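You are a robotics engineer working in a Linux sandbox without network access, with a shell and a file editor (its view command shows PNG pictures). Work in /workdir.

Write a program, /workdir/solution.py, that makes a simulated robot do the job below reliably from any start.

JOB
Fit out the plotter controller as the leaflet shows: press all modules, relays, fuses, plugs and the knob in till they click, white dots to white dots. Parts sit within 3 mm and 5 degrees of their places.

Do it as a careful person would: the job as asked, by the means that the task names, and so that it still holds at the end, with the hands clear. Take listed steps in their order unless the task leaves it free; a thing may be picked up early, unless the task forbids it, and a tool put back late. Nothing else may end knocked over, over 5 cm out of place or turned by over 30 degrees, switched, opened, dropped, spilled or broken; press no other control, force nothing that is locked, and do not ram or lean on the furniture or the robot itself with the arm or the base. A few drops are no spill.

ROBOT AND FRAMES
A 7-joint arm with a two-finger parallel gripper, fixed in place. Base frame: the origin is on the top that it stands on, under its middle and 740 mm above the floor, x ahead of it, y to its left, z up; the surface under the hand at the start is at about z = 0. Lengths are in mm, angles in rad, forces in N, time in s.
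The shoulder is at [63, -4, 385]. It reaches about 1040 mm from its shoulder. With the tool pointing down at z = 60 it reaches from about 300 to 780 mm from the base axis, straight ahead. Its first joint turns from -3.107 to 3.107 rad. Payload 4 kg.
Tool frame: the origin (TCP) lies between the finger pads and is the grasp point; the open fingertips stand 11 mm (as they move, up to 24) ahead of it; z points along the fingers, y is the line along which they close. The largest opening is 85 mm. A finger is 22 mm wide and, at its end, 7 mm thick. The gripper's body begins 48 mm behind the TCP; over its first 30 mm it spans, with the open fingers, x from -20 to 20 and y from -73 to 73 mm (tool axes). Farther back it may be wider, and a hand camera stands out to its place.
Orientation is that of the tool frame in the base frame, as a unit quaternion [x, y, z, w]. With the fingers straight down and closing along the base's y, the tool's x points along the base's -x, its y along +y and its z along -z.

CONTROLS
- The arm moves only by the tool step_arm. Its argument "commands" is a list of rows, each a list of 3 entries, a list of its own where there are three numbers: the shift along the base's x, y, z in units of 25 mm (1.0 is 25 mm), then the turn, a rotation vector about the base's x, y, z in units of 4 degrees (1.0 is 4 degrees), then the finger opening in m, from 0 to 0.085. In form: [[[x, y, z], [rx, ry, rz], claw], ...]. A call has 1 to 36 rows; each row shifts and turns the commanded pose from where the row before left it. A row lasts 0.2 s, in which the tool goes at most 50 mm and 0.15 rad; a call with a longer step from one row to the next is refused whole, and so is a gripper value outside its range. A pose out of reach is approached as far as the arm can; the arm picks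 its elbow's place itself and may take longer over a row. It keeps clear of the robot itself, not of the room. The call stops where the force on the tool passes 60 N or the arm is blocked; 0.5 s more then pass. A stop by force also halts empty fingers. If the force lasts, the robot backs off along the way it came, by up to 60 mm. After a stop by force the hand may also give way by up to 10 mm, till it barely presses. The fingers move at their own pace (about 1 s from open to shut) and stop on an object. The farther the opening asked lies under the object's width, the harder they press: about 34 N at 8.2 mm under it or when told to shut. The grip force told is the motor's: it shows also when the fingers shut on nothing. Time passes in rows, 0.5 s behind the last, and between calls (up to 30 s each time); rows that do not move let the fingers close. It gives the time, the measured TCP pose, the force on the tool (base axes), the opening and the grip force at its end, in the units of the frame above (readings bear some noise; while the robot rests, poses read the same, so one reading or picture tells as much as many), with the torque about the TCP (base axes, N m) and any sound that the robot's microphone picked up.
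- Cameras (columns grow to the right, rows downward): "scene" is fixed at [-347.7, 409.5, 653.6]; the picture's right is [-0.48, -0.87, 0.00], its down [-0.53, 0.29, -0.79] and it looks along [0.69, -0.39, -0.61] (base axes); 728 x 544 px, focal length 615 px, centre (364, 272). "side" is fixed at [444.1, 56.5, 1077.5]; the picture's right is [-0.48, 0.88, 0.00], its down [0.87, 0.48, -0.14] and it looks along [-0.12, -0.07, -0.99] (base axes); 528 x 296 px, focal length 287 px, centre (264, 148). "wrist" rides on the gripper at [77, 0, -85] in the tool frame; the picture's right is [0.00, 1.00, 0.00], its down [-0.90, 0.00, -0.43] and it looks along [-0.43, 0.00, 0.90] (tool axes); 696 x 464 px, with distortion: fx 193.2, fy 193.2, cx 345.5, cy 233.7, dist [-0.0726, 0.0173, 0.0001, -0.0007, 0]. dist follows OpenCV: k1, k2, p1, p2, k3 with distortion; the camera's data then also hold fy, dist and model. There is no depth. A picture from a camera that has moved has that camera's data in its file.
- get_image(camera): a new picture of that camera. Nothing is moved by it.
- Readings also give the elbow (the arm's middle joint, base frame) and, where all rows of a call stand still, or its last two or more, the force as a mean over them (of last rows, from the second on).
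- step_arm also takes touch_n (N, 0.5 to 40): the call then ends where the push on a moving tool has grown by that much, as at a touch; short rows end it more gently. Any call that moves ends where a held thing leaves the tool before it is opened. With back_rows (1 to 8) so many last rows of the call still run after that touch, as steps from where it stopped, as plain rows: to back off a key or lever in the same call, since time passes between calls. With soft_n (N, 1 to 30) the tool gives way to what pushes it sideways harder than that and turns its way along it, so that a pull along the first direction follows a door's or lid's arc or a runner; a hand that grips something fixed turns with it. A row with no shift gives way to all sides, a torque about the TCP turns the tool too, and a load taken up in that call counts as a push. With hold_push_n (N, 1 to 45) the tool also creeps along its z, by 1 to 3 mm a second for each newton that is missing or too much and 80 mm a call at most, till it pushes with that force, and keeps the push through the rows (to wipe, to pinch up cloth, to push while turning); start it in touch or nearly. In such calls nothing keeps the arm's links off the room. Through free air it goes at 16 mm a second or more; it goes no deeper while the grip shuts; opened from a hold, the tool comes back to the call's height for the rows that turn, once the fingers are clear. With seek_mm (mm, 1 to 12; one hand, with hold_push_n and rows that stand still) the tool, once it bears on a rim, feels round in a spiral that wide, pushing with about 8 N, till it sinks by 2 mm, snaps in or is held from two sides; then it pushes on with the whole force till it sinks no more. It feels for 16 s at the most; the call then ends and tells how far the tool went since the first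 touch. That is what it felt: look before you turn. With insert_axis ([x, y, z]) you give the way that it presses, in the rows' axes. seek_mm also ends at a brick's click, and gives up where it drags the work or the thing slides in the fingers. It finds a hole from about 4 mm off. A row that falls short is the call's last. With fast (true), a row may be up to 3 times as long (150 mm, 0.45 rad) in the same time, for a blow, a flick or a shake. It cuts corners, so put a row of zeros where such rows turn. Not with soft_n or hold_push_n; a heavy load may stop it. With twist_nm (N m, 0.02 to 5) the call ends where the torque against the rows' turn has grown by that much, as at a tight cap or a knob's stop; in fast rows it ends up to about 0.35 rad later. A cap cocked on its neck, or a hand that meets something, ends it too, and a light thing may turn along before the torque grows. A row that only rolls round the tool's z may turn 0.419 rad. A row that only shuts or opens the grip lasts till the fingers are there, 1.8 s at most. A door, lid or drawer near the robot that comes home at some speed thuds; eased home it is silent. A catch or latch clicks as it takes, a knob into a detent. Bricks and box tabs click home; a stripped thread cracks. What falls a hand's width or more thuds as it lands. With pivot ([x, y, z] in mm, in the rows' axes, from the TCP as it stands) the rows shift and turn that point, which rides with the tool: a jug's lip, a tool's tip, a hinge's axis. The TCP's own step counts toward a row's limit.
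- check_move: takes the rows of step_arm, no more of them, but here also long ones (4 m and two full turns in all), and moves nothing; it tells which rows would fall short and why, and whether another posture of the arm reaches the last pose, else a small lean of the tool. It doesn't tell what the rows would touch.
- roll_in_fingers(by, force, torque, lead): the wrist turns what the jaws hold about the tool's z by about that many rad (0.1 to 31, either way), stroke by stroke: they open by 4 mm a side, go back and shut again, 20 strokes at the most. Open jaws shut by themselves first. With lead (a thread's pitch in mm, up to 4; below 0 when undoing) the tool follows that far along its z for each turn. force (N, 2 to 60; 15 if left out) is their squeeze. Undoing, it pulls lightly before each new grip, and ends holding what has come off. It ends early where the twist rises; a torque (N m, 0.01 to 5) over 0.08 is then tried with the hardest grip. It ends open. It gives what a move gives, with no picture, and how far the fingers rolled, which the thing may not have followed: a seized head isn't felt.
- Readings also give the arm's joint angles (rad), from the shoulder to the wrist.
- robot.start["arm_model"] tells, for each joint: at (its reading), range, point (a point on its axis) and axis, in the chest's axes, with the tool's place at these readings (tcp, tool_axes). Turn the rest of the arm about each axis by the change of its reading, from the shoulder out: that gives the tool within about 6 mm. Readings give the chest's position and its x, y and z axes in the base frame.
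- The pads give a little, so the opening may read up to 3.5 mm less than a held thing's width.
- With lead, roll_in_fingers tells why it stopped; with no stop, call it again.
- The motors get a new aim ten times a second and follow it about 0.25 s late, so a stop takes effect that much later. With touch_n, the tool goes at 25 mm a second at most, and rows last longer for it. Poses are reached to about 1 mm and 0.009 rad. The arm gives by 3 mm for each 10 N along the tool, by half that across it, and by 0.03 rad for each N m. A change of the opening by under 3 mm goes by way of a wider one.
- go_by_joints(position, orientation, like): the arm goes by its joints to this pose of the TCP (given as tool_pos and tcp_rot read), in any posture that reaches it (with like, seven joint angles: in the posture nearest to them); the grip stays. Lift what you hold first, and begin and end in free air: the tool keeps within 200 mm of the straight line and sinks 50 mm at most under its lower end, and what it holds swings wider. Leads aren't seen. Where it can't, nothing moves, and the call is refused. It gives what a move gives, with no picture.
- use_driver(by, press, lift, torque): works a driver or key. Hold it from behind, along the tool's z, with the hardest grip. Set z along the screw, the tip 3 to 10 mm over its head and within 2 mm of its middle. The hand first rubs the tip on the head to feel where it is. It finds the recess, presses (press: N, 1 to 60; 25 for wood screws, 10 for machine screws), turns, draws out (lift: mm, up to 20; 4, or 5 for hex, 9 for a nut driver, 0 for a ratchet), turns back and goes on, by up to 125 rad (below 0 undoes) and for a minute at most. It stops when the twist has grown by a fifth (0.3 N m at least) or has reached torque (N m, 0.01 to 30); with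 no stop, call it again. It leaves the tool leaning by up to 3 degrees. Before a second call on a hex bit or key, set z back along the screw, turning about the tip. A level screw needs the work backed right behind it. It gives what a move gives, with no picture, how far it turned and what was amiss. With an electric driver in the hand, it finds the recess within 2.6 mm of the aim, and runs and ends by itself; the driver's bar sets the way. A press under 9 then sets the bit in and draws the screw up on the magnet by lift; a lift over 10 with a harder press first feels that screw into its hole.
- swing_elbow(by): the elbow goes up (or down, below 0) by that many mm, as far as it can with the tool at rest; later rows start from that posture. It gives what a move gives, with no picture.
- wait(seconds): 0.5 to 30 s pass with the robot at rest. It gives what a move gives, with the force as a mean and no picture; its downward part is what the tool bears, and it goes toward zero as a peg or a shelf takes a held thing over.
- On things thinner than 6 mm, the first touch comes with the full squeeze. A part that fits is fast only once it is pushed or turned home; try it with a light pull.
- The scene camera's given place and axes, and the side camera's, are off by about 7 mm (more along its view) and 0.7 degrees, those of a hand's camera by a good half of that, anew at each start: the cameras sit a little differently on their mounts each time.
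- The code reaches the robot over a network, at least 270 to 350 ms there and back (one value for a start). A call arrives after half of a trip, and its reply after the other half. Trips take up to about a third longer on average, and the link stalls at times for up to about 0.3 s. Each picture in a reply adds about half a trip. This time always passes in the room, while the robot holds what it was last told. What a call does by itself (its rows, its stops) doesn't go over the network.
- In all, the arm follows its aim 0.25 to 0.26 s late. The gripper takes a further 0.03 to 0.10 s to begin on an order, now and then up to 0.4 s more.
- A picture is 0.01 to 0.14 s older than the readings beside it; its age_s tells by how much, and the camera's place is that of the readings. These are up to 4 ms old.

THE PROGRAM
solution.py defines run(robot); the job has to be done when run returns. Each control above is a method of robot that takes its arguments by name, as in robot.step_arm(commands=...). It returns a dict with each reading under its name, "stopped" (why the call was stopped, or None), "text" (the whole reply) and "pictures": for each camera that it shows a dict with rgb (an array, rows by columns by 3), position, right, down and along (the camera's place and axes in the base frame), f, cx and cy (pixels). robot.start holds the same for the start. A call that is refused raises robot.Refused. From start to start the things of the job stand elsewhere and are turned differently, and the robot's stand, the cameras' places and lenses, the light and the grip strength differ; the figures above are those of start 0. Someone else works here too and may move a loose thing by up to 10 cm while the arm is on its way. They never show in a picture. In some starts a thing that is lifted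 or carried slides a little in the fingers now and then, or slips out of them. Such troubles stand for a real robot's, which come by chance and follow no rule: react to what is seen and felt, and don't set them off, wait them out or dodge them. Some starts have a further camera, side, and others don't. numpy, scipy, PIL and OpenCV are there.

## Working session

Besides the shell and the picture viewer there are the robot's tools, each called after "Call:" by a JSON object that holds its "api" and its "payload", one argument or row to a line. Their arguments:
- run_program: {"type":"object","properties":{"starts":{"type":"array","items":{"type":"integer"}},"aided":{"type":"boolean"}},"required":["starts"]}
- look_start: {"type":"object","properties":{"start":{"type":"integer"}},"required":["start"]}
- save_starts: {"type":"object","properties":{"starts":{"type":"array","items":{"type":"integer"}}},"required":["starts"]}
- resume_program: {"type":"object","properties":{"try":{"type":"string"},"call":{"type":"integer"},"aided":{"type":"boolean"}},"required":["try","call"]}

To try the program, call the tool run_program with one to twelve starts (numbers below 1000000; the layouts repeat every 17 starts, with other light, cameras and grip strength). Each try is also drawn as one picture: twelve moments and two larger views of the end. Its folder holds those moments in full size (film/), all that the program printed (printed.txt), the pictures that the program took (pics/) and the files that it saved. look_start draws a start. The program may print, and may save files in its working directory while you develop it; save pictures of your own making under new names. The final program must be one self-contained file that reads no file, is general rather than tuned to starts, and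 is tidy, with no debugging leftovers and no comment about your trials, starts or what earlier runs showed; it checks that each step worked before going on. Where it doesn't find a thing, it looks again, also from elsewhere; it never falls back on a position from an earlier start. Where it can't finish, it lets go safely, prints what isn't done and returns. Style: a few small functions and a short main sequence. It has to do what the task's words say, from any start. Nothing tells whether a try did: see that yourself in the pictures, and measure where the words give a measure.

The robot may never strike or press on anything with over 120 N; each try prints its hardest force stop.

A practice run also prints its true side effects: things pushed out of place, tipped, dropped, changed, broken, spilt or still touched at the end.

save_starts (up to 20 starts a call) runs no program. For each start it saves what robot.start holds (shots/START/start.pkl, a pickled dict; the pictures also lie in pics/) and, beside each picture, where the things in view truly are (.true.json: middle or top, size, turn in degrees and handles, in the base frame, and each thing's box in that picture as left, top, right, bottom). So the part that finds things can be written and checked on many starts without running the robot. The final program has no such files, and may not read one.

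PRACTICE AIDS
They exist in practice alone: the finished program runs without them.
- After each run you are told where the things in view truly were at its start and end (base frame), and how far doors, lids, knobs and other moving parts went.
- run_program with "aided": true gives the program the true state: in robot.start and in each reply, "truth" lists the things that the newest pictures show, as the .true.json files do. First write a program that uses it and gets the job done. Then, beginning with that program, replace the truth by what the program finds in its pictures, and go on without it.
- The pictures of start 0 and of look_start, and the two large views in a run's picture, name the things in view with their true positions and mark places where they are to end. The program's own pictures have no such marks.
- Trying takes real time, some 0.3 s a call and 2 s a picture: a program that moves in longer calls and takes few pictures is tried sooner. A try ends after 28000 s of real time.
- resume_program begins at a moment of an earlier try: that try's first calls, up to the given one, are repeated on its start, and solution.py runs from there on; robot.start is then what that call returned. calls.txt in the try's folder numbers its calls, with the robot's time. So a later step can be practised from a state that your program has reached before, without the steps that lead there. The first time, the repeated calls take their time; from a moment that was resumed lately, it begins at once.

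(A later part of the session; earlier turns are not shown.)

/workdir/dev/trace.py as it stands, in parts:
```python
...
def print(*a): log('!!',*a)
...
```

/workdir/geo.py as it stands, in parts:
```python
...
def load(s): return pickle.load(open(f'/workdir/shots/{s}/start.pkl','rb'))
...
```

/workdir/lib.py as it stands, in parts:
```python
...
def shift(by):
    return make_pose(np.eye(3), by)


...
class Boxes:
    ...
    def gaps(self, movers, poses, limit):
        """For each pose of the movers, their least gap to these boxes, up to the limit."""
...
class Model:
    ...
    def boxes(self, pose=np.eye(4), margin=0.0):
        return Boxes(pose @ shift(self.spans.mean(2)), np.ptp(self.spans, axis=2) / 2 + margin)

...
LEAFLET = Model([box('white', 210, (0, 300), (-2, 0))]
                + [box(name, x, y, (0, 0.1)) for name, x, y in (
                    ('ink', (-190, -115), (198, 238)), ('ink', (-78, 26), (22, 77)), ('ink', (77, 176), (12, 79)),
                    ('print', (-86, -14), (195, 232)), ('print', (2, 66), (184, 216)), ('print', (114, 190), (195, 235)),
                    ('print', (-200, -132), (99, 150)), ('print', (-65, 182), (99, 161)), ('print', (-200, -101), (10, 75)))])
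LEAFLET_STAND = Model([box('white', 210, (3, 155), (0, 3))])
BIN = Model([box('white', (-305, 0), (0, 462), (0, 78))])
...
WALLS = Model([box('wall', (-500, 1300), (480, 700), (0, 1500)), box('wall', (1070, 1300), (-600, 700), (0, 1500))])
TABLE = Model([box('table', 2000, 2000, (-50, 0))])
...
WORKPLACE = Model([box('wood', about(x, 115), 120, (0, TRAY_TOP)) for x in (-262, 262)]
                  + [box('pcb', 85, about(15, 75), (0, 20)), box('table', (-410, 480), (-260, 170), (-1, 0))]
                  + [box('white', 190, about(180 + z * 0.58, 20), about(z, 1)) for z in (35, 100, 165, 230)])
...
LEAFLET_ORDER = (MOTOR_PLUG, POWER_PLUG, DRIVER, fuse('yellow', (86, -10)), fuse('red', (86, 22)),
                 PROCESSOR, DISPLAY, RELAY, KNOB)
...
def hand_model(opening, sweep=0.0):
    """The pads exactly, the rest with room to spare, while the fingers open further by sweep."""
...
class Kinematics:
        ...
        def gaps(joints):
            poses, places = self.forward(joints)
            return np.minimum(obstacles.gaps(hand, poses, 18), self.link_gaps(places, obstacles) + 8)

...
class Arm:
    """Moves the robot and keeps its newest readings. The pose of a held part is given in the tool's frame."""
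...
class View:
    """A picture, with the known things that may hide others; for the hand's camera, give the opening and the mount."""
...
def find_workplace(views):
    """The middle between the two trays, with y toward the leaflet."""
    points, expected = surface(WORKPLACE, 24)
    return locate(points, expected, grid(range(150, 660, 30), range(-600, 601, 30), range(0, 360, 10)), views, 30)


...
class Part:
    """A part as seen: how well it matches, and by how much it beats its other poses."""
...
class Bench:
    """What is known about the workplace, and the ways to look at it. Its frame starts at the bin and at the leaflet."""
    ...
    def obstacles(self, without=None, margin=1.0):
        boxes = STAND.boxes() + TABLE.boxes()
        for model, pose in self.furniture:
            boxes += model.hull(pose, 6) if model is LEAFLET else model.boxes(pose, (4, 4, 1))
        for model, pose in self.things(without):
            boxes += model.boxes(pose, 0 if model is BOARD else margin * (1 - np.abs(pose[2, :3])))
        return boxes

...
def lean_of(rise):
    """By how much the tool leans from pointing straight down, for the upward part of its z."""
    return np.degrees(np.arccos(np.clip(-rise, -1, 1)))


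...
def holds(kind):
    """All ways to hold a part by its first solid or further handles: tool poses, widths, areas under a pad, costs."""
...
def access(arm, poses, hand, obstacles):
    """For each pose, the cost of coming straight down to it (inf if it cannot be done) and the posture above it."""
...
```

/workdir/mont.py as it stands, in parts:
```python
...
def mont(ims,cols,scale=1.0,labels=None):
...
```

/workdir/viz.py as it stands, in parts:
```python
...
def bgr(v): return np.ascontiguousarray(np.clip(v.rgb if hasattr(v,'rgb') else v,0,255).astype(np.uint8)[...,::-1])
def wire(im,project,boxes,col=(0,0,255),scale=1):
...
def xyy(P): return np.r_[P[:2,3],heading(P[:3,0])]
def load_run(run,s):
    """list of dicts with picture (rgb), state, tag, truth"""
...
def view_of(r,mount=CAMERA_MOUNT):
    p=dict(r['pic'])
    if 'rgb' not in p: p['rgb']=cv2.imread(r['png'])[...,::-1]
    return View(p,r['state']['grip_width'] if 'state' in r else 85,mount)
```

View /workdir/runs/014_start4/film.png

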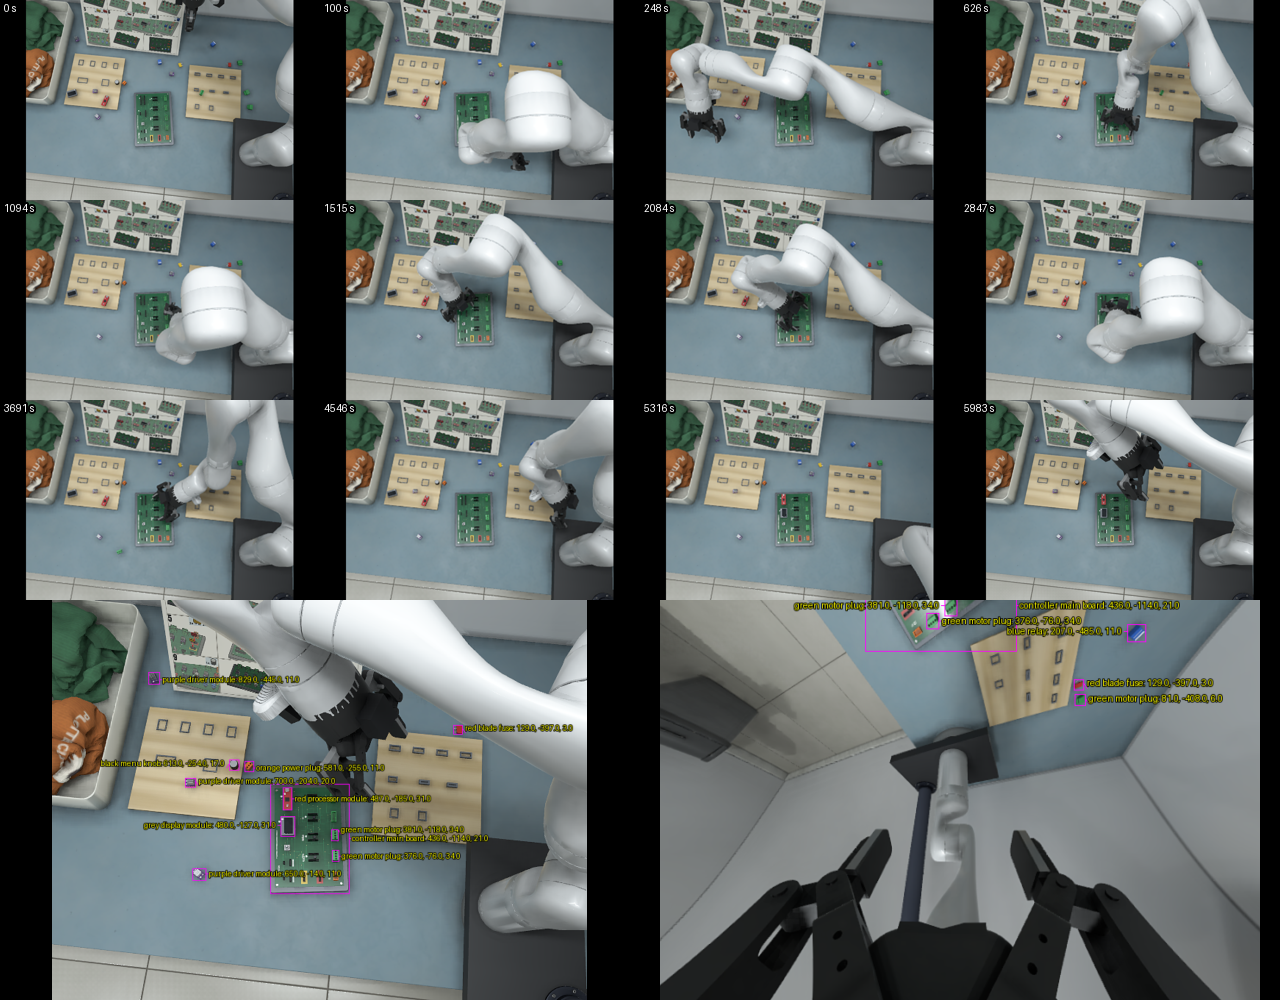

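```bash
cd /workdir; cat mont.py; grep -v -e 'shot' runs/014_start11/log.txt | cut -c1-230 | grep -v -e '^    #' | head; grep -B12 CRASH runs/014_start11/log.txt | cut -c1-250
```

```text
import sys,cv2,numpy as np
def mont(ims,cols,scale=1.0,labels=None):
    h=max(i.shape[0] for i in ims);w=max(i.shape[1] for i in ims)
    h=int(h*scale);w=int(w*scale)
    rows=(len(ims)+cols-1)//cols
    M=np.zeros((rows*h,cols*w,3),np.uint8)
    for k,i in enumerate(ims):
        if i.ndim==2: i=cv2.cvtColor(i,cv2.COLOR_GRAY2BGR)
        if scale!=1: i=cv2.resize(i,(int(i.shape[1]*scale),int(i.shape[0]*scale)),interpolation=cv2.INTER_AREA if scale<1 else cv2.INTER_CUBIC)
        i=i.copy()
        if labels: cv2.putText(i,str(labels[k]),(3,12),0,0.42,(0,255,255),1)
        M[k//cols*h:k//cols*h+i.shape[0],k%cols*w:k%cols*w+i.shape[1]]=i
    return M
if __name__=='__main__':
    out,cols,scale=sys.argv[1],int(sys.argv[2]),float(sys.argv[3])
    fs=sys.argv[4:]
    cv2.imwrite(out,mont([cv2.imread(f) for f in fs],cols,scale,[f[-28:] for f in fs]))
>> explore
  marks 85 [-3.28  4.44  0.48]
board [329.77 210.75   5.61] mount [ 2.62  1.75 -4.83  0.18  0.42 -0.1 ] frame [ 193.32 -503.86   94.7 ] [1.07 1.   0.94] 31.5
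>> survey
>> inspect green [ 353. -205.    4.]
  rec 3 motor plug [ 353.5 -203.5    6. ] yaw -93.7 up [ 0. -1.  0.] m 0.78 lead 8.2 5.6 TRUE green motor plug [354.0, -204.0, 6.0] -94.0 90
>> inspect green [ 248. -171.   20.]
  rec 3 motor plug [ 245.8 -171.2   20. ] yaw -112.0 up [-0.  0.  1.] m 0.84 lead 9.1 5.8 TRUE green motor plug [246.0, -171.0, 20.0] -111.0 0
>> inspect green [171.  -6.  20.]
  rec 3 motor plug [171.4  -3.7  11. ] yaw 83.0 up [ 0. -0.  1.] m 0.79 lead 13.3 5.0 TRUE green motor plug [171.0, -4.0, 11.0] 83.0 0
    #71 shot 28 inspect green [ 273. -103.   20.]
    #72 go_b t206/242 dq 0.01 q [-0.53  0.93  0.    2.14 -0.15  0.68 -0.02]  -> [234.5, -68.5, 68.9] F [0.5, 0.2, 0.0] w 85.5 0.1
    #73 shot 29 inspect green [ 273. -103.   20.]
  rec 3 motor plug [ 284.7 -123.7   11. ] yaw 88.6 up [-0.  0. -1.] m 0.00 lead 0.0 5.1 TRUE none
>> inspect green [512. 245.  20.]
    #74 go_b t213/255 dq 0.00 q [-0.37  0.81  0.01  2.16 -0.14  0.78 -0.03]  -> [242.9, -40.4, 109.3] F [0.4, 0.1, 0.3] w 85.5 0.0
    #75 go_b t216/257 dq 0.04 q [ 0.25  1.05 -0.03  1.56 -0.78  0.86 -0.69]  -> [480.8, 291.5, 70.4] F [-13.4, -5.3, 7.5] w 84.1 0.1
    #76 shot 30 inspect green [512. 245.  20.]
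    #77 go_b t219/261 dq 0.01 q [ 0.18  0.92  0.02  1.52 -0.7   1.05 -0.74]  -> [505.0, 246.8, 144.2] F [-0.1, -0.6, -0.3] w 85.1 0.0
    #78 go_b t224/264 dq 0.11 q [0.67 1.11 0.   1.34 0.44 1.18 0.41]  -> [489.9, 187.4, 75.5] F [-32.1, -13.2, 22.9] w 82.5 0.1
    #79 shot 31 inspect green [512. 245.  20.]
    #80 go_b t226/268 dq 0.66 q [0.74 1.03 0.03 1.54 0.65 0.98 0.35]  -> [504.5, 174.8, 85.0] F [-2.2, 0.2, 4.3] w 86.1 0.3 stops so far: 1, the hardest at 63 N stopped: the force on the tool passed its limit at 63 N (the readings are from after the 
CRASH Traceback (most recent call last):
```

```bash
cd /workdir; export OMP_NUM_THREADS=1 OPENBLAS_NUM_THREADS=1; cat > t4.py <<'E'
from viz import *
ims=[]
for s in (4,11):
    R=load_run(14,s);st=pickle.load(open(f'shots/{s}/start.pkl','rb'))
    sc=View(st['pictures']['scene']);V=[sc]+[view_of(r) for r in R[:5]]
    t=time.time();W=find_workplace(V[:3]);print(s,xyy(W),time.time()-t,[(t['name'],t['centre'],t['yaw']) for t in R[2]['truth'] if max(t['size'])>60])
    for v in V: ims.append(cv2.resize(wire(bgr(v),v.project,WORKPLACE.boxes(W)),(464,320)))
cv2.imwrite('tmp/a.png',mont(ims,3))
E
python3 t4.py
```

```text
4 [ 434.17 -135.19 -159.3 ] 13.891449928283691 [('controller main board', [439.0, -115.0, 21.0], 99.0)]
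11 [316.85 193.11  90.53] 13.03239130973816 [('controller main board', [330.0, 211.0, 21.0], 6.0)]
```

View /workdir/tmp/a.png

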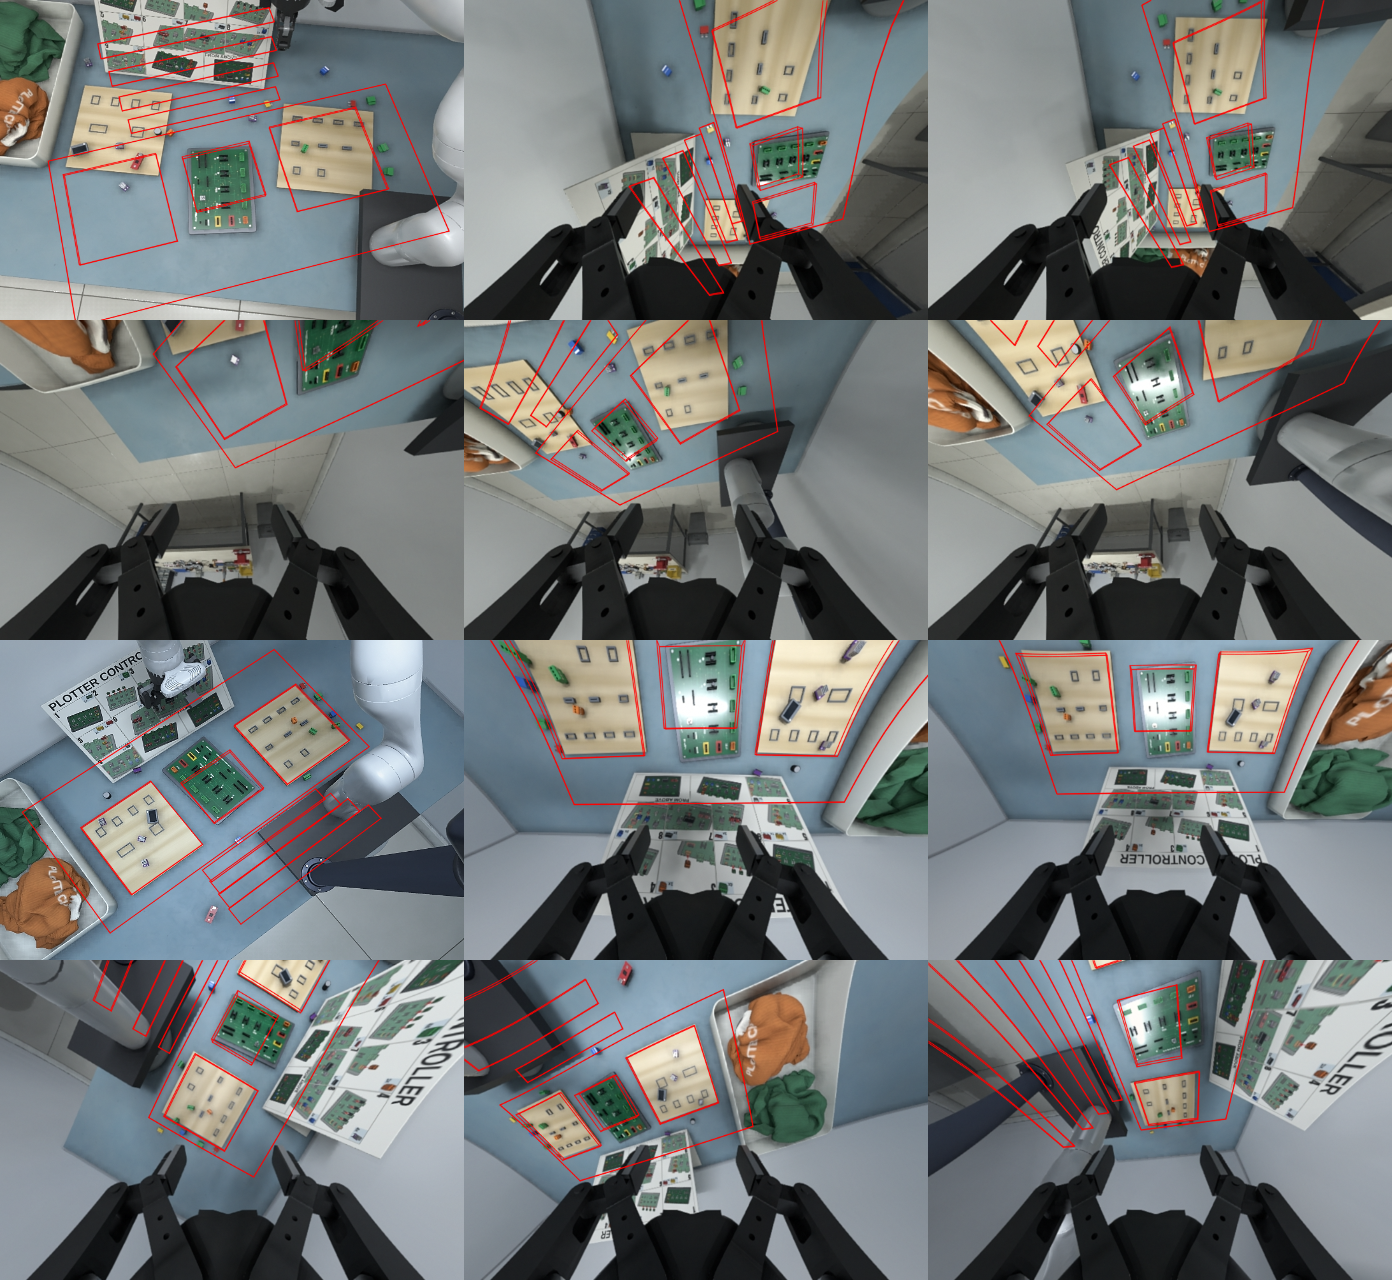

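```bash
cd /workdir; for s in 3 6 9; do echo "=== $s"; grep -v -e '^    #' -e SLID runs/014_start$s/log.txt | grep -e '^board' -e '^==' -e '^!!' -e '^++' | cut -c1-130 | awk '!seen[$0]++ || /^\+\+/' ; done
```

```text
=== 3
board [ 450.11 -285.07 -179.97] mount [ 6.86 -0.37 -2.27  0.4  -0.08 -0.14] frame [ 873.99 -428.87 -179.42] [1.01 1.   0.99] 31.6
== motor plug [ 222.3 -286.    20. ] yaw 156.8 up [0. 0. 1.] m 0.83 lead 11.7
++ fitted motor plug
== motor plug [ 203.  -145.2   20. ] yaw -156.8 up [0. 0. 1.] m 0.84 lead 7.1
++ fitted motor plug
== motor plug [  93.  -238.1   20. ] yaw 168.7 up [ 0. -0.  1.] m 0.83 lead 9.5
++ fitted motor plug
== motor plug [ 337.9 -132.1    6. ] yaw -118.6 up [ 0. -1.  0.] m 0.80 lead 8.2
== motor plug [540.1 -17.4  11. ] yaw -150.0 up [0. 0. 1.] m 1.00 lead 1.0
++ fitted motor plug
== power plug [360.6 -90.1  11. ] yaw 27.0 up [ 0. -0.  1.] m 0.81 lead 13.8
++ fitted power plug
== driver [ 773.3 -158.7   19.9] yaw -32.9 up [ 0. -0.  1.] m 0.74 lead 13.1
++ fitted driver
== driver [ 327.4 -403.6   10.9] yaw -75.3 up [-0.  0.  1.] m 0.71 lead 12.9
!! the place is out of reach
== driver [ 702.6 -219.    19.9] yaw 93.2 up [ 0. -0.  1.] m 0.76 lead 12.4
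++ fitted driver
== driver [ 821.9 -286.9   19.9] yaw -94.0 up [ 0. -0.  1.] m 0.78 lead 16.9
== driver [  18.6 -412.2   10.9] yaw 150.0 up [0. 0. 1.] m 1.00 lead 1.0
++ fitted driver
== yellow fuse [318.1 -27.3   2.4] yaw -155.4 up [-0.  1.  0.] m 0.79 lead 7.6
== yellow fuse [ 403.2 -298.2   46.3] yaw 180.0 up [0. 1. 0.] m 1.00 lead 1.0
++ fitted yellow fuse
== red fuse [ 114.2 -170.    11.4] yaw 161.8 up [0. 1. 0.] m 0.76 lead 11.7
!! no way to grasp the red fuse
== processor [ 454.9 -165.1    9.1] yaw -27.9 up [-0. -0.  1.] m 0.76 lead 27.9
++ fitted processor
== display [ 626.2 -205.4   17. ] yaw -123.2 up [-0. -0.  1.] m 0.89 lead 15.8
++ fitted display
== relay [ 106.3 -359.8   16.4] yaw 85.0 up [ 1. -0.  0.] m 0.75 lead 4.5
== relay [539.7 -17.7  10.9] yaw 120.0 up [0. 0. 1.] m 1.00 lead 1.0
++ fitted relay
== relay [ 300.2 -204.1   19.9] yaw 26.7 up [0. 0. 1.] m 0.82 lead 18.4
++ fitted relay
== knob [496.  -82.4   8. ] yaw -8.2 up [ 0. -0.  1.] m 0.90 lead 60.4
++ fitted knob
!! Not fitted: driver
!! Not fitted: red fuse
=== 6
board [ 349.75 -335.14  179.96] mount [ 1.98  0.55 -9.23  0.32 -0.06 -0.18] frame [ 774.86 -452.18 -178.93] [0.95 1.   1.05] 32.0
== motor plug [  11.4 -251.3   15. ] yaw 114.9 up [-0. -1.  0.] m 0.80 lead 5.9
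== motor plug [ 528.6 -101.8   11. ] yaw -60.0 up [0. 0. 1.] m 1.00 lead 1.0
++ fitted motor plug
== motor plug [ 143.8 -219.    20. ] yaw -132.4 up [-0.  0.  1.] m 0.79 lead 7.8
++ fitted motor plug
== motor plug [ -70.6 -295.7   11. ] yaw -119.3 up [ 0. -0.  1.] m 0.78 lead 9.0
++ fitted motor plug
== motor plug [ 219.3 -279.6    6. ] yaw -89.7 up [ 0. -1.  0.] m 0.55 lead 6.8
!! the motor plug is no longer where it was
== motor plug [ 219.6 -279.5    6. ] yaw -90.8 up [-0. -1.  0.] m 0.66 lead 5.7
== motor plug [ 219.8 -279.4    6. ] yaw -91.0 up [ 0. -1.  0.] m 0.66 lead 5.5
== motor plug [ 219.7 -279.3    6. ] yaw -90.9 up [ 0. -1.  0.] m 0.65 lead 5.4
== motor plug [ 219.8 -279.3    6. ] yaw -90.8 up [-0. -1.  0.] m 0.64 lead 5.2
== motor plug [ 219.8 -279.3    6. ] yaw -90.8 up [ 0. -1.  0.] m 0.66 lead 6.1
== motor plug [ 219.6 -279.2    6. ] yaw -91.2 up [-0. -1.  0.] m 0.65 lead 5.9
== motor plug [ 528.7 -102.4   11. ] yaw -150.0 up [0. 0. 1.] m 1.00 lead 1.0
++ fitted motor plug
== power plug [ 347.8 -152.3   11. ] yaw 174.0 up [ 0. -0.  1.] m 0.78 lead 11.7
++ fitted power plug
== driver [ 611.3 -234.8   19.9] yaw 71.3 up [-0. -0.  1.] m 0.82 lead 11.5
++ fitted driver
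== driver [ 709.6 -231.1   19.9] yaw 75.8 up [ 0. -0.  1.] m 0.66 lead 7.8
++ fitted driver
== driver [ 588.4 -144.5   10.9] yaw 81.9 up [-0. -0.  1.] m 0.64 lead 10.0
++ fitted driver
== driver [ 541.8 -206.7   19.9] yaw -96.8 up [ 0. -0.  1.] m 0.63 lead 10.5
++ fitted driver
== yellow fuse [  -5.2 -421.7   11.4] yaw -148.9 up [0. 1. 0.] m 0.76 lead 10.8
== yellow fuse [ 302.9 -350.7   46.3] yaw 180.0 up [0. 1. 0.] m 1.00 lead 1.0
++ fitted yellow fuse
== red fuse [ 235.  -226.3    2.4] yaw -161.8 up [-0.  1.  0.] m 0.75 lead 4.9
!! no way to grasp the red fuse
== processor [ 586.3 -338.4   18.2] yaw 54.6 up [-0.  0.  1.] m 0.79 lead 31.0
++ fitted processor
== display [ -80.9 -691.2   -4.3] yaw 37.1 up [ 0.58 -0.37 -0.73] m 0.69 lead 0.8
!! no way to grasp the display
== relay [ 415.1 -107.9   10.9] yaw -118.0 up [-0.  0.  1.] m 0.73 lead 21.1
++ fitted relay
== relay [  80.6 -498.    10.9] yaw -117.1 up [ 0. -0.  1.] m 0.79 lead 25.9
++ fitted relay
== knob [ 523.7 -304.1   16.9] yaw -20.1 up [ 0.34 -0.3  -0.89] m 0.73 lead 4.3
!! the fingers met something
== knob [ 666.8 -246.1   17. ] yaw 5.3 up [-0.  0.  1.] m 0.87 lead 36.7
++ fitted knob
!! Not fitted: red fuse
!! Not fitted: display
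=== 9
board [284.82 400.17 -89.85] mount [ 5.84  0.24 -4.9  -0.32  0.02  0.16] frame [424.71 820.73 -89.44] [0.96 0.99 1.04] 31.8
== motor plug [107.1 259.3  11. ] yaw 88.7 up [0. 0. 1.] m 0.78 lead 13.1
++ fitted motor plug
== motor plug [145.7 486.5  11. ] yaw 111.0 up [0. 0. 1.] m 0.84 lead 16.9
++ fitted motor plug
== motor plug [394.9 478.5  11. ] yaw 4.0 up [-0. -0.  1.] m 0.84 lead 11.5
++ fitted motor plug
== motor plug [445.5   5.5  10.4] yaw -125.1 up [ 0.   -0.01  1.  ] m 0.86 lead 10.6
++ fitted motor plug
== power plug [338.7 205.2  20. ] yaw -150.6 up [-0.  0.  1.] m 0.78 lead 15.7
++ fitted power plug
== driver [141.7 601.2  19.9] yaw -57.8 up [ 0. -0.  1.] m 0.72 lead 13.2
++ fitted driver
== driver [398.9 636.5   7.5] yaw -154.4 up [-0.99  0.   -0.14] m 0.70 lead 8.5
!! the driver is no longer where it was
== driver [460.1 652.7   7.5] yaw -154.1 up [-0.99  0.   -0.14] m 0.80 lead 13.6
!! no way to grasp the driver
== driver [224.2 711.4  19.9] yaw -29.8 up [ 0. -0.  1.] m 0.72 lead 17.2
++ fitted driver
== driver [166.8 651.1  19.9] yaw -159.2 up [ 0. -0.  1.] m 0.70 lead 10.8
++ fitted driver
== yellow fuse [183.6 285.2   2.4] yaw -55.9 up [0. 1. 0.] m 0.76 lead 6.3
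!! no way to grasp the yellow fuse
== red fuse [358.3 153.7  11.4] yaw -27.9 up [-0.  1.  0.] m 0.74 lead 7.6
!! no way to grasp the red fuse
== processor [ 84.  696.5   9.1] yaw 8.9 up [-0.  0.  1.] m 0.72 lead 24.0
++ fitted processor
== display [  1.3 548.2  13.7] yaw 105.6 up [-0. -1.  0.] m 0.57 lead 0.6
!! the display is no longer where it was
== display [386.2 745.9  13.7] yaw 92.7 up [-0. -1.  0.] m 0.55 lead 1.7
!! no way to grasp the display
== relay [290.9 192.6  19.9] yaw -106.2 up [ 0. -0.  1.] m 0.77 lead 21.6
++ fitted relay
== relay [ 89.1 453.6  10.9] yaw 119.7 up [0. 0. 1.] m 0.80 lead 23.5
++ fitted relay
== knob [274.7 564.4  17.1] yaw -5.4 up [-0.  0.  1.] m 0.88 lead 32.6
++ fitted knob
!! Not fitted: driver
!! Not fitted: yellow fuse
!! Not fitted: red fuse
!! Not fitted: display
```

```bash
cd /workdir; python3 mont.py tmp/a.png 2 0.95 shots/3/pics/000_scene.png shots/6/pics/000_scene.png shots/9/pics/000_scene.png runs/014_start9/film/11_*.png; ls shots | wc -l
```

```text
20
```

View /workdir/tmp/a.png

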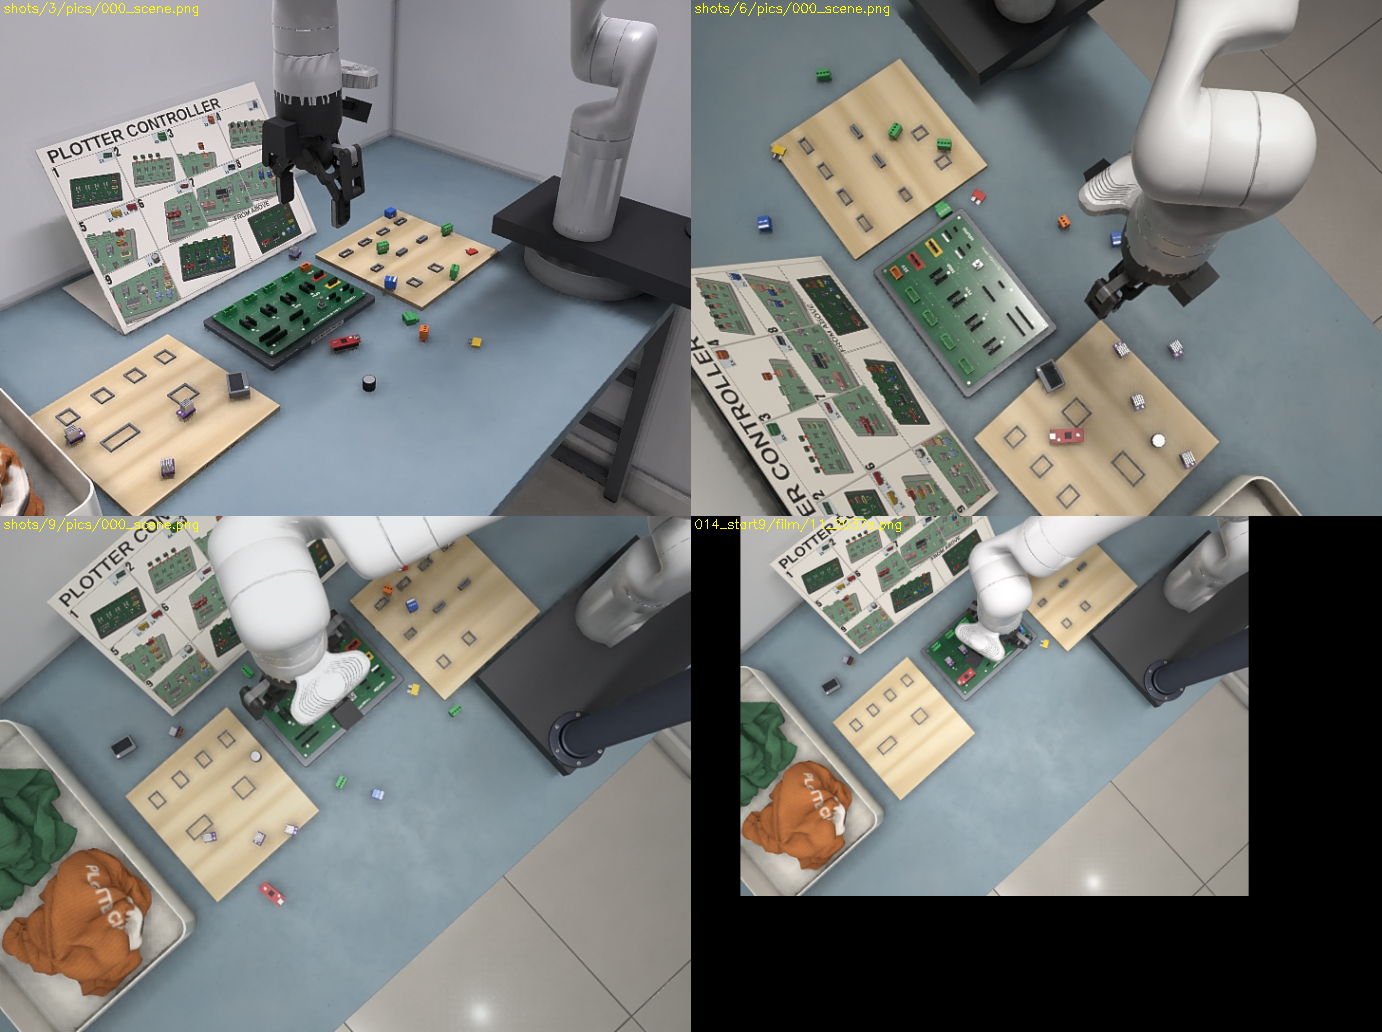

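```bash
cd /workdir; export OMP_NUM_THREADS=1 OPENBLAS_NUM_THREADS=1; cat >> viz.py <<'E'
class _R:
    def __init__(s,start): s.start=start
def bench_of(run,s,call):
    import types
    fs=sorted(glob.glob(f'/workdir/runs/{run:03d}_start{s}/state*.pkl'));f=[f for f in fs if int(f[-8:-4])<=call][-1];S=pickle.load(open(f,'rb'))
    arm=Arm(_R(pickle.load(open(f'/workdir/shots/{s%17}/start.pkl','rb'))));b=Bench(arm)
    b.board,b.trays,b.frame=S['board'],S['trays'],S['frame'];b.furniture=list(zip((LEAFLET,LEAFLET_STAND,BIN,WALLS),S['furniture']))
    arm.mount,arm.gains=S['mount'],S['gains'];b.unseen=TABLE.boxes(shift(30*Z))
    b.loose,b.fitted=([Part(LEAFLET_ORDER[k],p) for k,p in S[n]] for n in('loose','fitted'))
    if S['held']: arm.held=Part(LEAFLET_ORDER[S['held'][0]],S['held'][1])
    return b
E
grep -A8 -m1 '^== red fuse' runs/014_start6/log.txt | cut -c1-160;grep -A8 -m1 '^== yellow fuse' runs/014_start9/log.txt | cut -c1-160; grep -A8 -m1 '^== red fuse' runs/014_start9/log.txt | cut -c1-160; grep -A28 -m1 '^== driver \[ 327' runs/014_start3/log.txt | cut -c1-200
```

```text
== red fuse [ 235.  -226.3    2.4] yaw -161.8 up [-0.  1.  0.] m 0.75 lead 4.9
  grasp True 2 None 1.3
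  grasp False 6 None 3.3
  grasp False 24 None 3.4
  grasp False 24 None 3.1
!! no way to grasp the red fuse
    #705 step t1940/2154 d [ 0.  0. 45.] g24.8  -> [263.3, -333.2, 136.9] F [0.5, 0.4, 0.1] w 25.3 0.0
== red fuse [ 235.  -226.3    2.4] yaw -161.8 up [-0.  1.  0.] m 0.75 lead 4.9
  grasp True 2 None 0.5
== yellow fuse [183.6 285.2   2.4] yaw -55.9 up [0. 1. 0.] m 0.76 lead 6.3
  grasp True 2 None 1.5
  grasp False 6 None 3.2
  grasp False 24 None 3.1
  grasp False 24 None 2.8
!! no way to grasp the yellow fuse
    #405 step t1302/1563 d [ 0.  0. 45.] g18.0  -> [295.6, 389.6, 627.9] F [1.0, 0.3, 0.2] w 18.2 0.0 out of reach, approached as far as the arm can: row 1 (row
== yellow fuse [183.6 285.2   2.4] yaw -55.9 up [0. 1. 0.] m 0.76 lead 6.3
  grasp True 2 None 0.6
== red fuse [358.3 153.7  11.4] yaw -27.9 up [-0.  1.  0.] m 0.74 lead 7.6
  grasp True 2 None 1.4
  grasp False 6 None 2.6
  grasp False 24 None 2.8
  grasp False 24 None 2.4
!! no way to grasp the red fuse
    #417 step t1430/1768 d [ 0.  0. 45.] g18.0  -> [293.1, 383.8, 656.2] F [-1.0, 0.9, -0.4] w 18.2 0.1 out of reach, approached as far as the arm can: row 1 (r
== red fuse [358.3 153.7  11.4] yaw -27.9 up [-0.  1.  0.] m 0.74 lead 7.6
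  grasp True 2 None 0.6
== driver [ 327.4 -403.6   10.9] yaw -75.3 up [-0.  0.  1.] m 0.71 lead 12.9
  grasp True 3 ('13.0', array([ 0.,  0., -1.]), array([ 0.  ,  2.5 , 12.55])) 0.1
>> pick driver
    #318 step t900/970 d [0. 0. 0.] g24.0  -> [404.4, -295.7, 104.8] F [0.04, 0.13, -0.1] w 23.4 0.0
    #319 go_b t904/974 dq 0.05 q [-0.74  0.81  0.12  1.83  1.46 -0.08 -0.53]  -> [478.0, -441.9, 129.3] F [-0.3, -0.1, -1.0] w 23.4 0.1
    #320 go_b t909/977 dq 0.03 q [-0.8   0.88  0.29  1.73  2.73 -0.6   0.02]  -> [329.8, -403.2, 81.1] F [-0.4, -0.7, 0.9] w 23.4 0.0
    #321 step t911/979 d [  0.   0. -20.] g24.0 {'touch_n': 6} -> [330.3, -402.7, 62.0] F [-0.5, -0.2, 0.4] w 23.4 0.1
    #322 shot 79 pick driver
    #323 step t914/982 d [ -0.51  -0.18 -25.26] g24.0 {'touch_n': 6} -> [328.9, -402.6, 35.9] F [-0.07, -0.29, -0.08] w 23.4 0.0
    #324 step t915/983 d [ 0.54 -0.17  0.5 ] g24.0  -> [329.0, -402.9, 37.3] F [0.8, 0.9, 0.4] w 23.4 0.1
    #325 step t916/984 d [ 0.48  0.01 -0.34] g24.0  -> [329.8, -403.6, 35.9] F [-0.3, -0.9, -0.5] w 23.4 0.1
    #326 step t918/985 d [-0.    0.43  0.5 ] g24.0  -> [330.6, -402.9, 37.1] F [0.8, 0.1, -0.9] w 23.4 0.0
    #327 step t919/986 d [-0.48  0.01 -0.22] g24.0  -> [329.0, -402.8, 36.8] F [0.8, -0.4, 0.6] w 23.4 0.1
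    #328 step t920/987 d [ 0.48 -0.05 -0.04] g24.0  -> [329.4, -403.2, 36.7] F [0.1, -0.5, 0.3] w 23.4 0.1
    #329 step t921/988 d [0.24 0.19 0.02] g24.0  -> [330.2, -402.8, 37.0] F [0.6, 1.2, -0.7] w 23.4 0.1
    #330 step t923/989 d [0. 0. 0.] g0.0  -> [330.2, -402.8, 37.0] F [0.22, 0.02, -0.15] w 12.9 43.4
    #331 step t925/991 d [ 0.  0. 45.] g0.0  -> [329.8, -402.8, 81.9] F [-0.2, -0.8, 0.6] w 12.9 42.5
  held [ 0.01 -2.5  26.09]
>> press driver
    #332 go_by_joints REFUSED it found no way there; nothing moved {'position': array([ 524.72, -462.15,  220.8 ]), 'like': array([-0.59,  0.7 ,  0.16,  1.77,  1.34,  0.1 ,  0.32]), 'orientation': arr
    #333 go_by_joints REFUSED it found no way there; nothing moved {'position': array([ 505.75, -449.85,  218.2 ]), 'like': array([-0.6 ,  0.67,  0.16,  1.83,  1.34,  0.07,  0.34]), 'orientation': arr
    #334 go_b t929/997 dq 0.04 q [-0.47  0.72  0.47  1.7   2.72 -0.81  0.04]  -> [409.5, -336.7, 171.5] F [-1.1, -0.5, -0.2] w 12.9 43.1
    #335 go_by_joints REFUSED it found no way there; nothing moved {'position': array([ 572.79, -455.02,  204.5 ]), 'like': array([-0.58,  0.77,  0.21,  1.71,  1.37, -0.1 ,  0.33]), 'orientation': arr
!! the place is out of reach
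    #336 step t932/999 d [ 0.  0. 45.] g0.0  -> [409.0, -335.9, 215.6] F [0.8, 0.6, 0.5] w 12.9 42.4
>> put
    #337 go_by_joints REFUSED it found no way there; nothing moved {'position': array([ 700.39, -257.92,  218.75]), 'like': array([-0.24,  0.75,  0.25,  1.71,  1.38, -0.19, -1.29]), 'orientation': arr
    #338 go_by_joints REFUSED it found no way there; nothing moved {'position': array([ 699.66, -258.09,  218.53]), 'like': array([-0.24,  0.75,  0.25,  1.71,  1.38, -0.19, -1.03]), 'orientation': arr
    #339 go_by_joints REFUSED it found no way there; nothing moved {'position': array([ 699.44, -260.87,  218.87]), 'like': array([-0.24,  0.75,  0.25,  1.71,  1.38, -0.19, -0.24]), 'orientation': arr
```

```bash
cd /workdir; export OMP_NUM_THREADS=1 OPENBLAS_NUM_THREADS=1; grep -c REFUSED runs/01[1-4]*/log.txt | grep -v ':0'; cat >> viz.py <<'E'
def topview(b,centre,half=80,px=400,extra=()):
    im=np.full((px,px,3),255,np.uint8);k=px/2/half
    pr=lambda p:np.c_[(p[:,0]-centre[0])*k+px/2,px/2-(p[:,1]-centre[1])*k]
    wire(im,pr,b.obstacles(margin=0),(90,90,90))
    for p in b.loose: wire(im,pr,p.kind.model.boxes(p.pose),(0,0,255))
    for e in extra: wire(im,pr,e,(255,0,0))
    return im
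E
cat > t5.py <<'E'
from viz import *
ims=[]
for s,call,name in ((6,705,'red fuse'),(9,405,'yellow fuse'),(9,417,'red fuse'),(3,9999,'red fuse'),(9,417,'driver'),(6,200,'motor plug')):
    b=bench_of(14,s,call);p=[p for p in b.loose if p.kind.name==name][0]
    ob=b.obstacles(p);poses,widths,areas,costs=holds(p.kind)
    print(s,name,p.middle,[xyy(t) for t in b.trays],len(poses))
    for w in np.unique(widths):
      for sweep in (11,6):
        T=(p.pose@poses[widths==w]);T=T[lean_of(T[:,2,2])<76]
        g=ob.gaps(hand_model(w,sweep).boxes(),T,4);c,_=access(b.arm,T,hand_model(w,sweep).boxes(),ob)
        print('   w',w,sweep,len(T),'free',(g>0.8).sum(),'reach',np.isfinite(c).sum())
    ims.append(topview(b,p.middle,70 if name!='driver' else 200))
print(b.arm.kinematics.limits)
cv2.imwrite('tmp/a.png',mont(ims,3))
E
python3 t5.py
```

```text
runs/011_start13/log.txt:2
runs/011_start8/log.txt:2
runs/014_start3/log.txt:10
runs/014_start4/log.txt:2
6 red fuse [ 234.97 -226.31    2.4 ] [array([ 615.53, -309.75, -175.  ]), array([  88.81, -304.19,  179.75])] 41528
   w 4.8 11 0 free 0 reach 0
   w 4.8 6 0 free 0 reach 0
   w 18.8 11 6936 free 0 reach 0
   w 18.8 6 6936 free 44 reach 32
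9 yellow fuse [183.58 285.18   2.4 ] [array([253.41, 659.93, -89.82]), array([254.39, 146.62, -88.92])] 41528
   w 4.8 11 0 free 0 reach 0
   w 4.8 6 0 free 0 reach 0
   w 18.8 11 6936 free 0 reach 0
   w 18.8 6 6936 free 0 reach 0
9 red fuse [358.29 153.73  11.4 ] [array([253.41, 659.93, -89.82]), array([254.39, 146.62, -88.92])] 41528
   w 4.8 11 0 free 0 reach 0
   w 4.8 6 0 free 0 reach 0
   w 18.8 11 6936 free 0 reach 0
   w 18.8 6 6936 free 0 reach 0
3 red fuse [ 114.21 -170.     11.4 ] [array([ 726.86, -256.48, -177.42]), array([ 191.13, -254.3 ,  179.94])] 41528
   w 4.8 11 0 free 0 reach 0
   w 4.8 6 0 free 0 reach 0
   w 18.8 11 6936 free 34 reach 0
   w 18.8 6 6936 free 34 reach 0
9 driver [460.1  652.74   7.46] [array([253.41, 659.93, -89.82]), array([254.39, 146.62, -88.92])] 41192
   w 12.0 11 0 free 0 reach 0
   w 12.0 6 0 free 0 reach 0
   w 13.0 11 1504 free 0 reach 0
   w 13.0 6 1504 free 0 reach 0
   w 15.0 11 0 free 0 reach 0
   w 15.0 6 0 free 0 reach 0
   w 20.3 11 6506 free 0 reach 0
   w 20.3 6 6506 free 0 reach 0Traceback (most recent call last):
  File "/workdir/t5.py", line 4, in <module>
    b=bench_of(14,s,call);p=[p for p in b.loose if p.kind.name==name][0]
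                            ~~~~~~~~~~~~~~~~~~~~~~~~~~~~~~~~~~~~~~~~~^^^
IndexError: list index out of range
```

View /workdir/tmp/a.png

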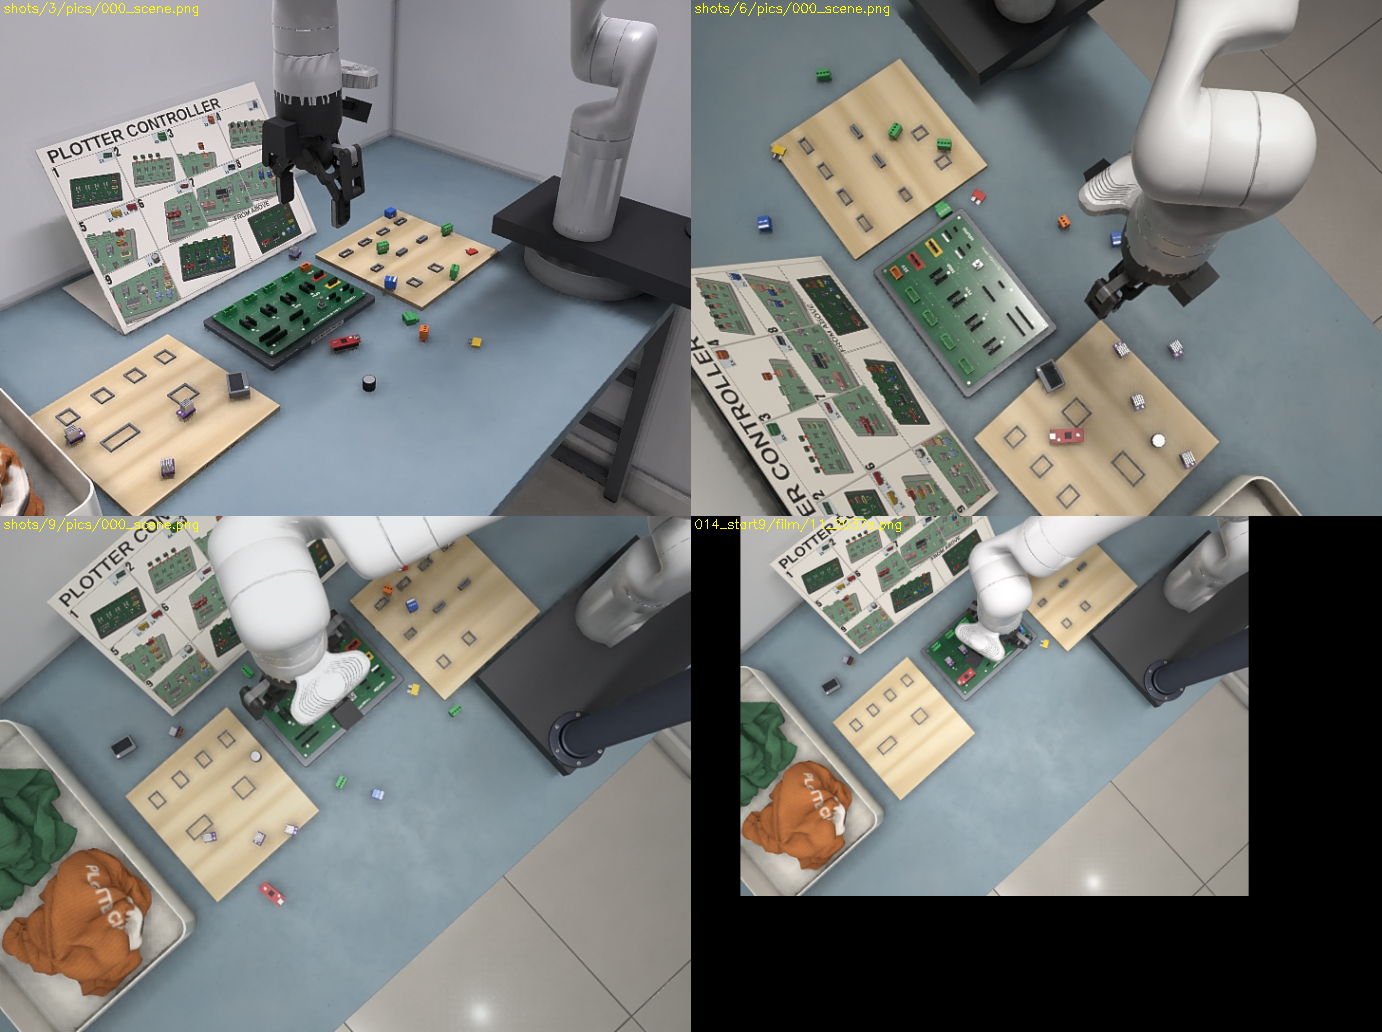

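```bash
cd /workdir; export OMP_NUM_THREADS=1 OPENBLAS_NUM_THREADS=1; sed -i "s/,(6,200,'motor plug')//" t5.py; python3 t5.py | tail -8; grep -B2 REFUSED runs/011_start13/log.txt runs/011_start8/log.txt runs/014_start4/log.txt | cut -c1-230
```

```text
   w 20.3 6 6506 free 0 reach 0
[[-3.05  3.05]
 [-2.2   2.2 ]
 [-3.05  3.05]
 [ 0.03  2.53]
 [-3.05  3.05]
 [-2.04  2.04]
 [-3.05  3.05]]
runs/011_start13/log.txt-    #31 go_b t71/118 dq 0.01 q [ 0.75  0.58 -0.01  1.9  -2.66 -0.81 -2.17]  -> [420.8, 199.4, 197.6] F [-1.1, 0.0, 0.0] w 85.0 0.1
runs/011_start13/log.txt-    #32 shot 14 survey
runs/011_start13/log.txt:    #33 go_by_joints REFUSED it found no way there; nothing moved {'position': array([156.64, 215.71, 197.19]), 'like': array([ 1.51,  0.38,  0.  ,  2.34, -2.69, -0.68, -2.6 ]), 'orientation': array([ 0.34
runs/011_start13/log.txt:    #34 go_by_joints REFUSED it found no way there; nothing moved {'position': array([167.97, 231.96, 197.19]), 'like': array([ 1.54,  0.36,  0.  ,  2.39, -2.52, -0.59, -2.44]), 'orientation': array([ 0.17
--
runs/011_start8/log.txt-    #5 go_b t10/13 dq 0.05 q [ 0.92  0.29 -0.05  1.68  0.02  1.17  1.12]  -> [295.1, 334.3, 358.2] F [0.3, 0.8, 0.8] w 85.2 0.1
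runs/011_start8/log.txt-    #6 shot 2 room
runs/011_start8/log.txt:    #7 go_by_joints REFUSED it found no way there; nothing moved {'position': array([ 68.45, 341.52, 358.46]), 'like': array([ 1.54,  0.14,  0.  ,  1.87, -0.  ,  1.13,  0.55]), 'orientation': array([ 0.5 , 
runs/011_start8/log.txt:    #8 go_by_joints REFUSED it found no way there; nothing moved {'position': array([ 61.77, 358.69, 358.46]), 'like': array([ 1.56,  0.17,  0.  ,  1.83, -0.  ,  1.14,  0.88]), 'orientation': array([ 0.34, 
--
runs/014_start4/log.txt-    #767 go_b t2566/2724 dq 0.12 q [ 0.64 -0.07 -0.1   2.38 -0.42  1.33 -0.53]  -> [29.5, 138.5, 337.9] F [-0.1, 0.6, -0.6] w 85.0 0.0
runs/014_start4/log.txt-    #768 shot 272 survey
runs/014_start4/log.txt:    #769 go_by_joints REFUSED it found no way there; nothing moved {'position': array([ 56.3 , 141.82, 378.02]), 'like': array([ 0.44, -0.15, -0.1 ,  2.29, -0.41,  1.49, -0.59]), 'orientation': array([ 0.95
--
runs/014_start4/log.txt-    #1081 go_b t3585/3558 dq 0.01 q [ 0.02  0.49 -0.01  1.78 -1.68  0.47 -0.37]  -> [713.5, 161.3, 384.4] F [0.1, 0.2, -0.1] w 20.7 37.5
runs/014_start4/log.txt-    #1082 go_b t3588/3560 dq 0.08 q [ 0.08  0.1  -0.08  1.5  -1.68  0.46 -0.36]  -> [664.1, 234.6, 801.6] F [-0.6, -0.4, 0.0] w 20.7 38.4
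runs/014_start4/log.txt:    #1083 go_by_joints REFUSED it found no way there; nothing moved {'position': array([662.8 , 319.62, 279.29]), 'like': array([ 0.61,  0.65,  0.  ,  1.72, -1.64, -0.29, -0.18]), 'orientation': array([ 0.7
```

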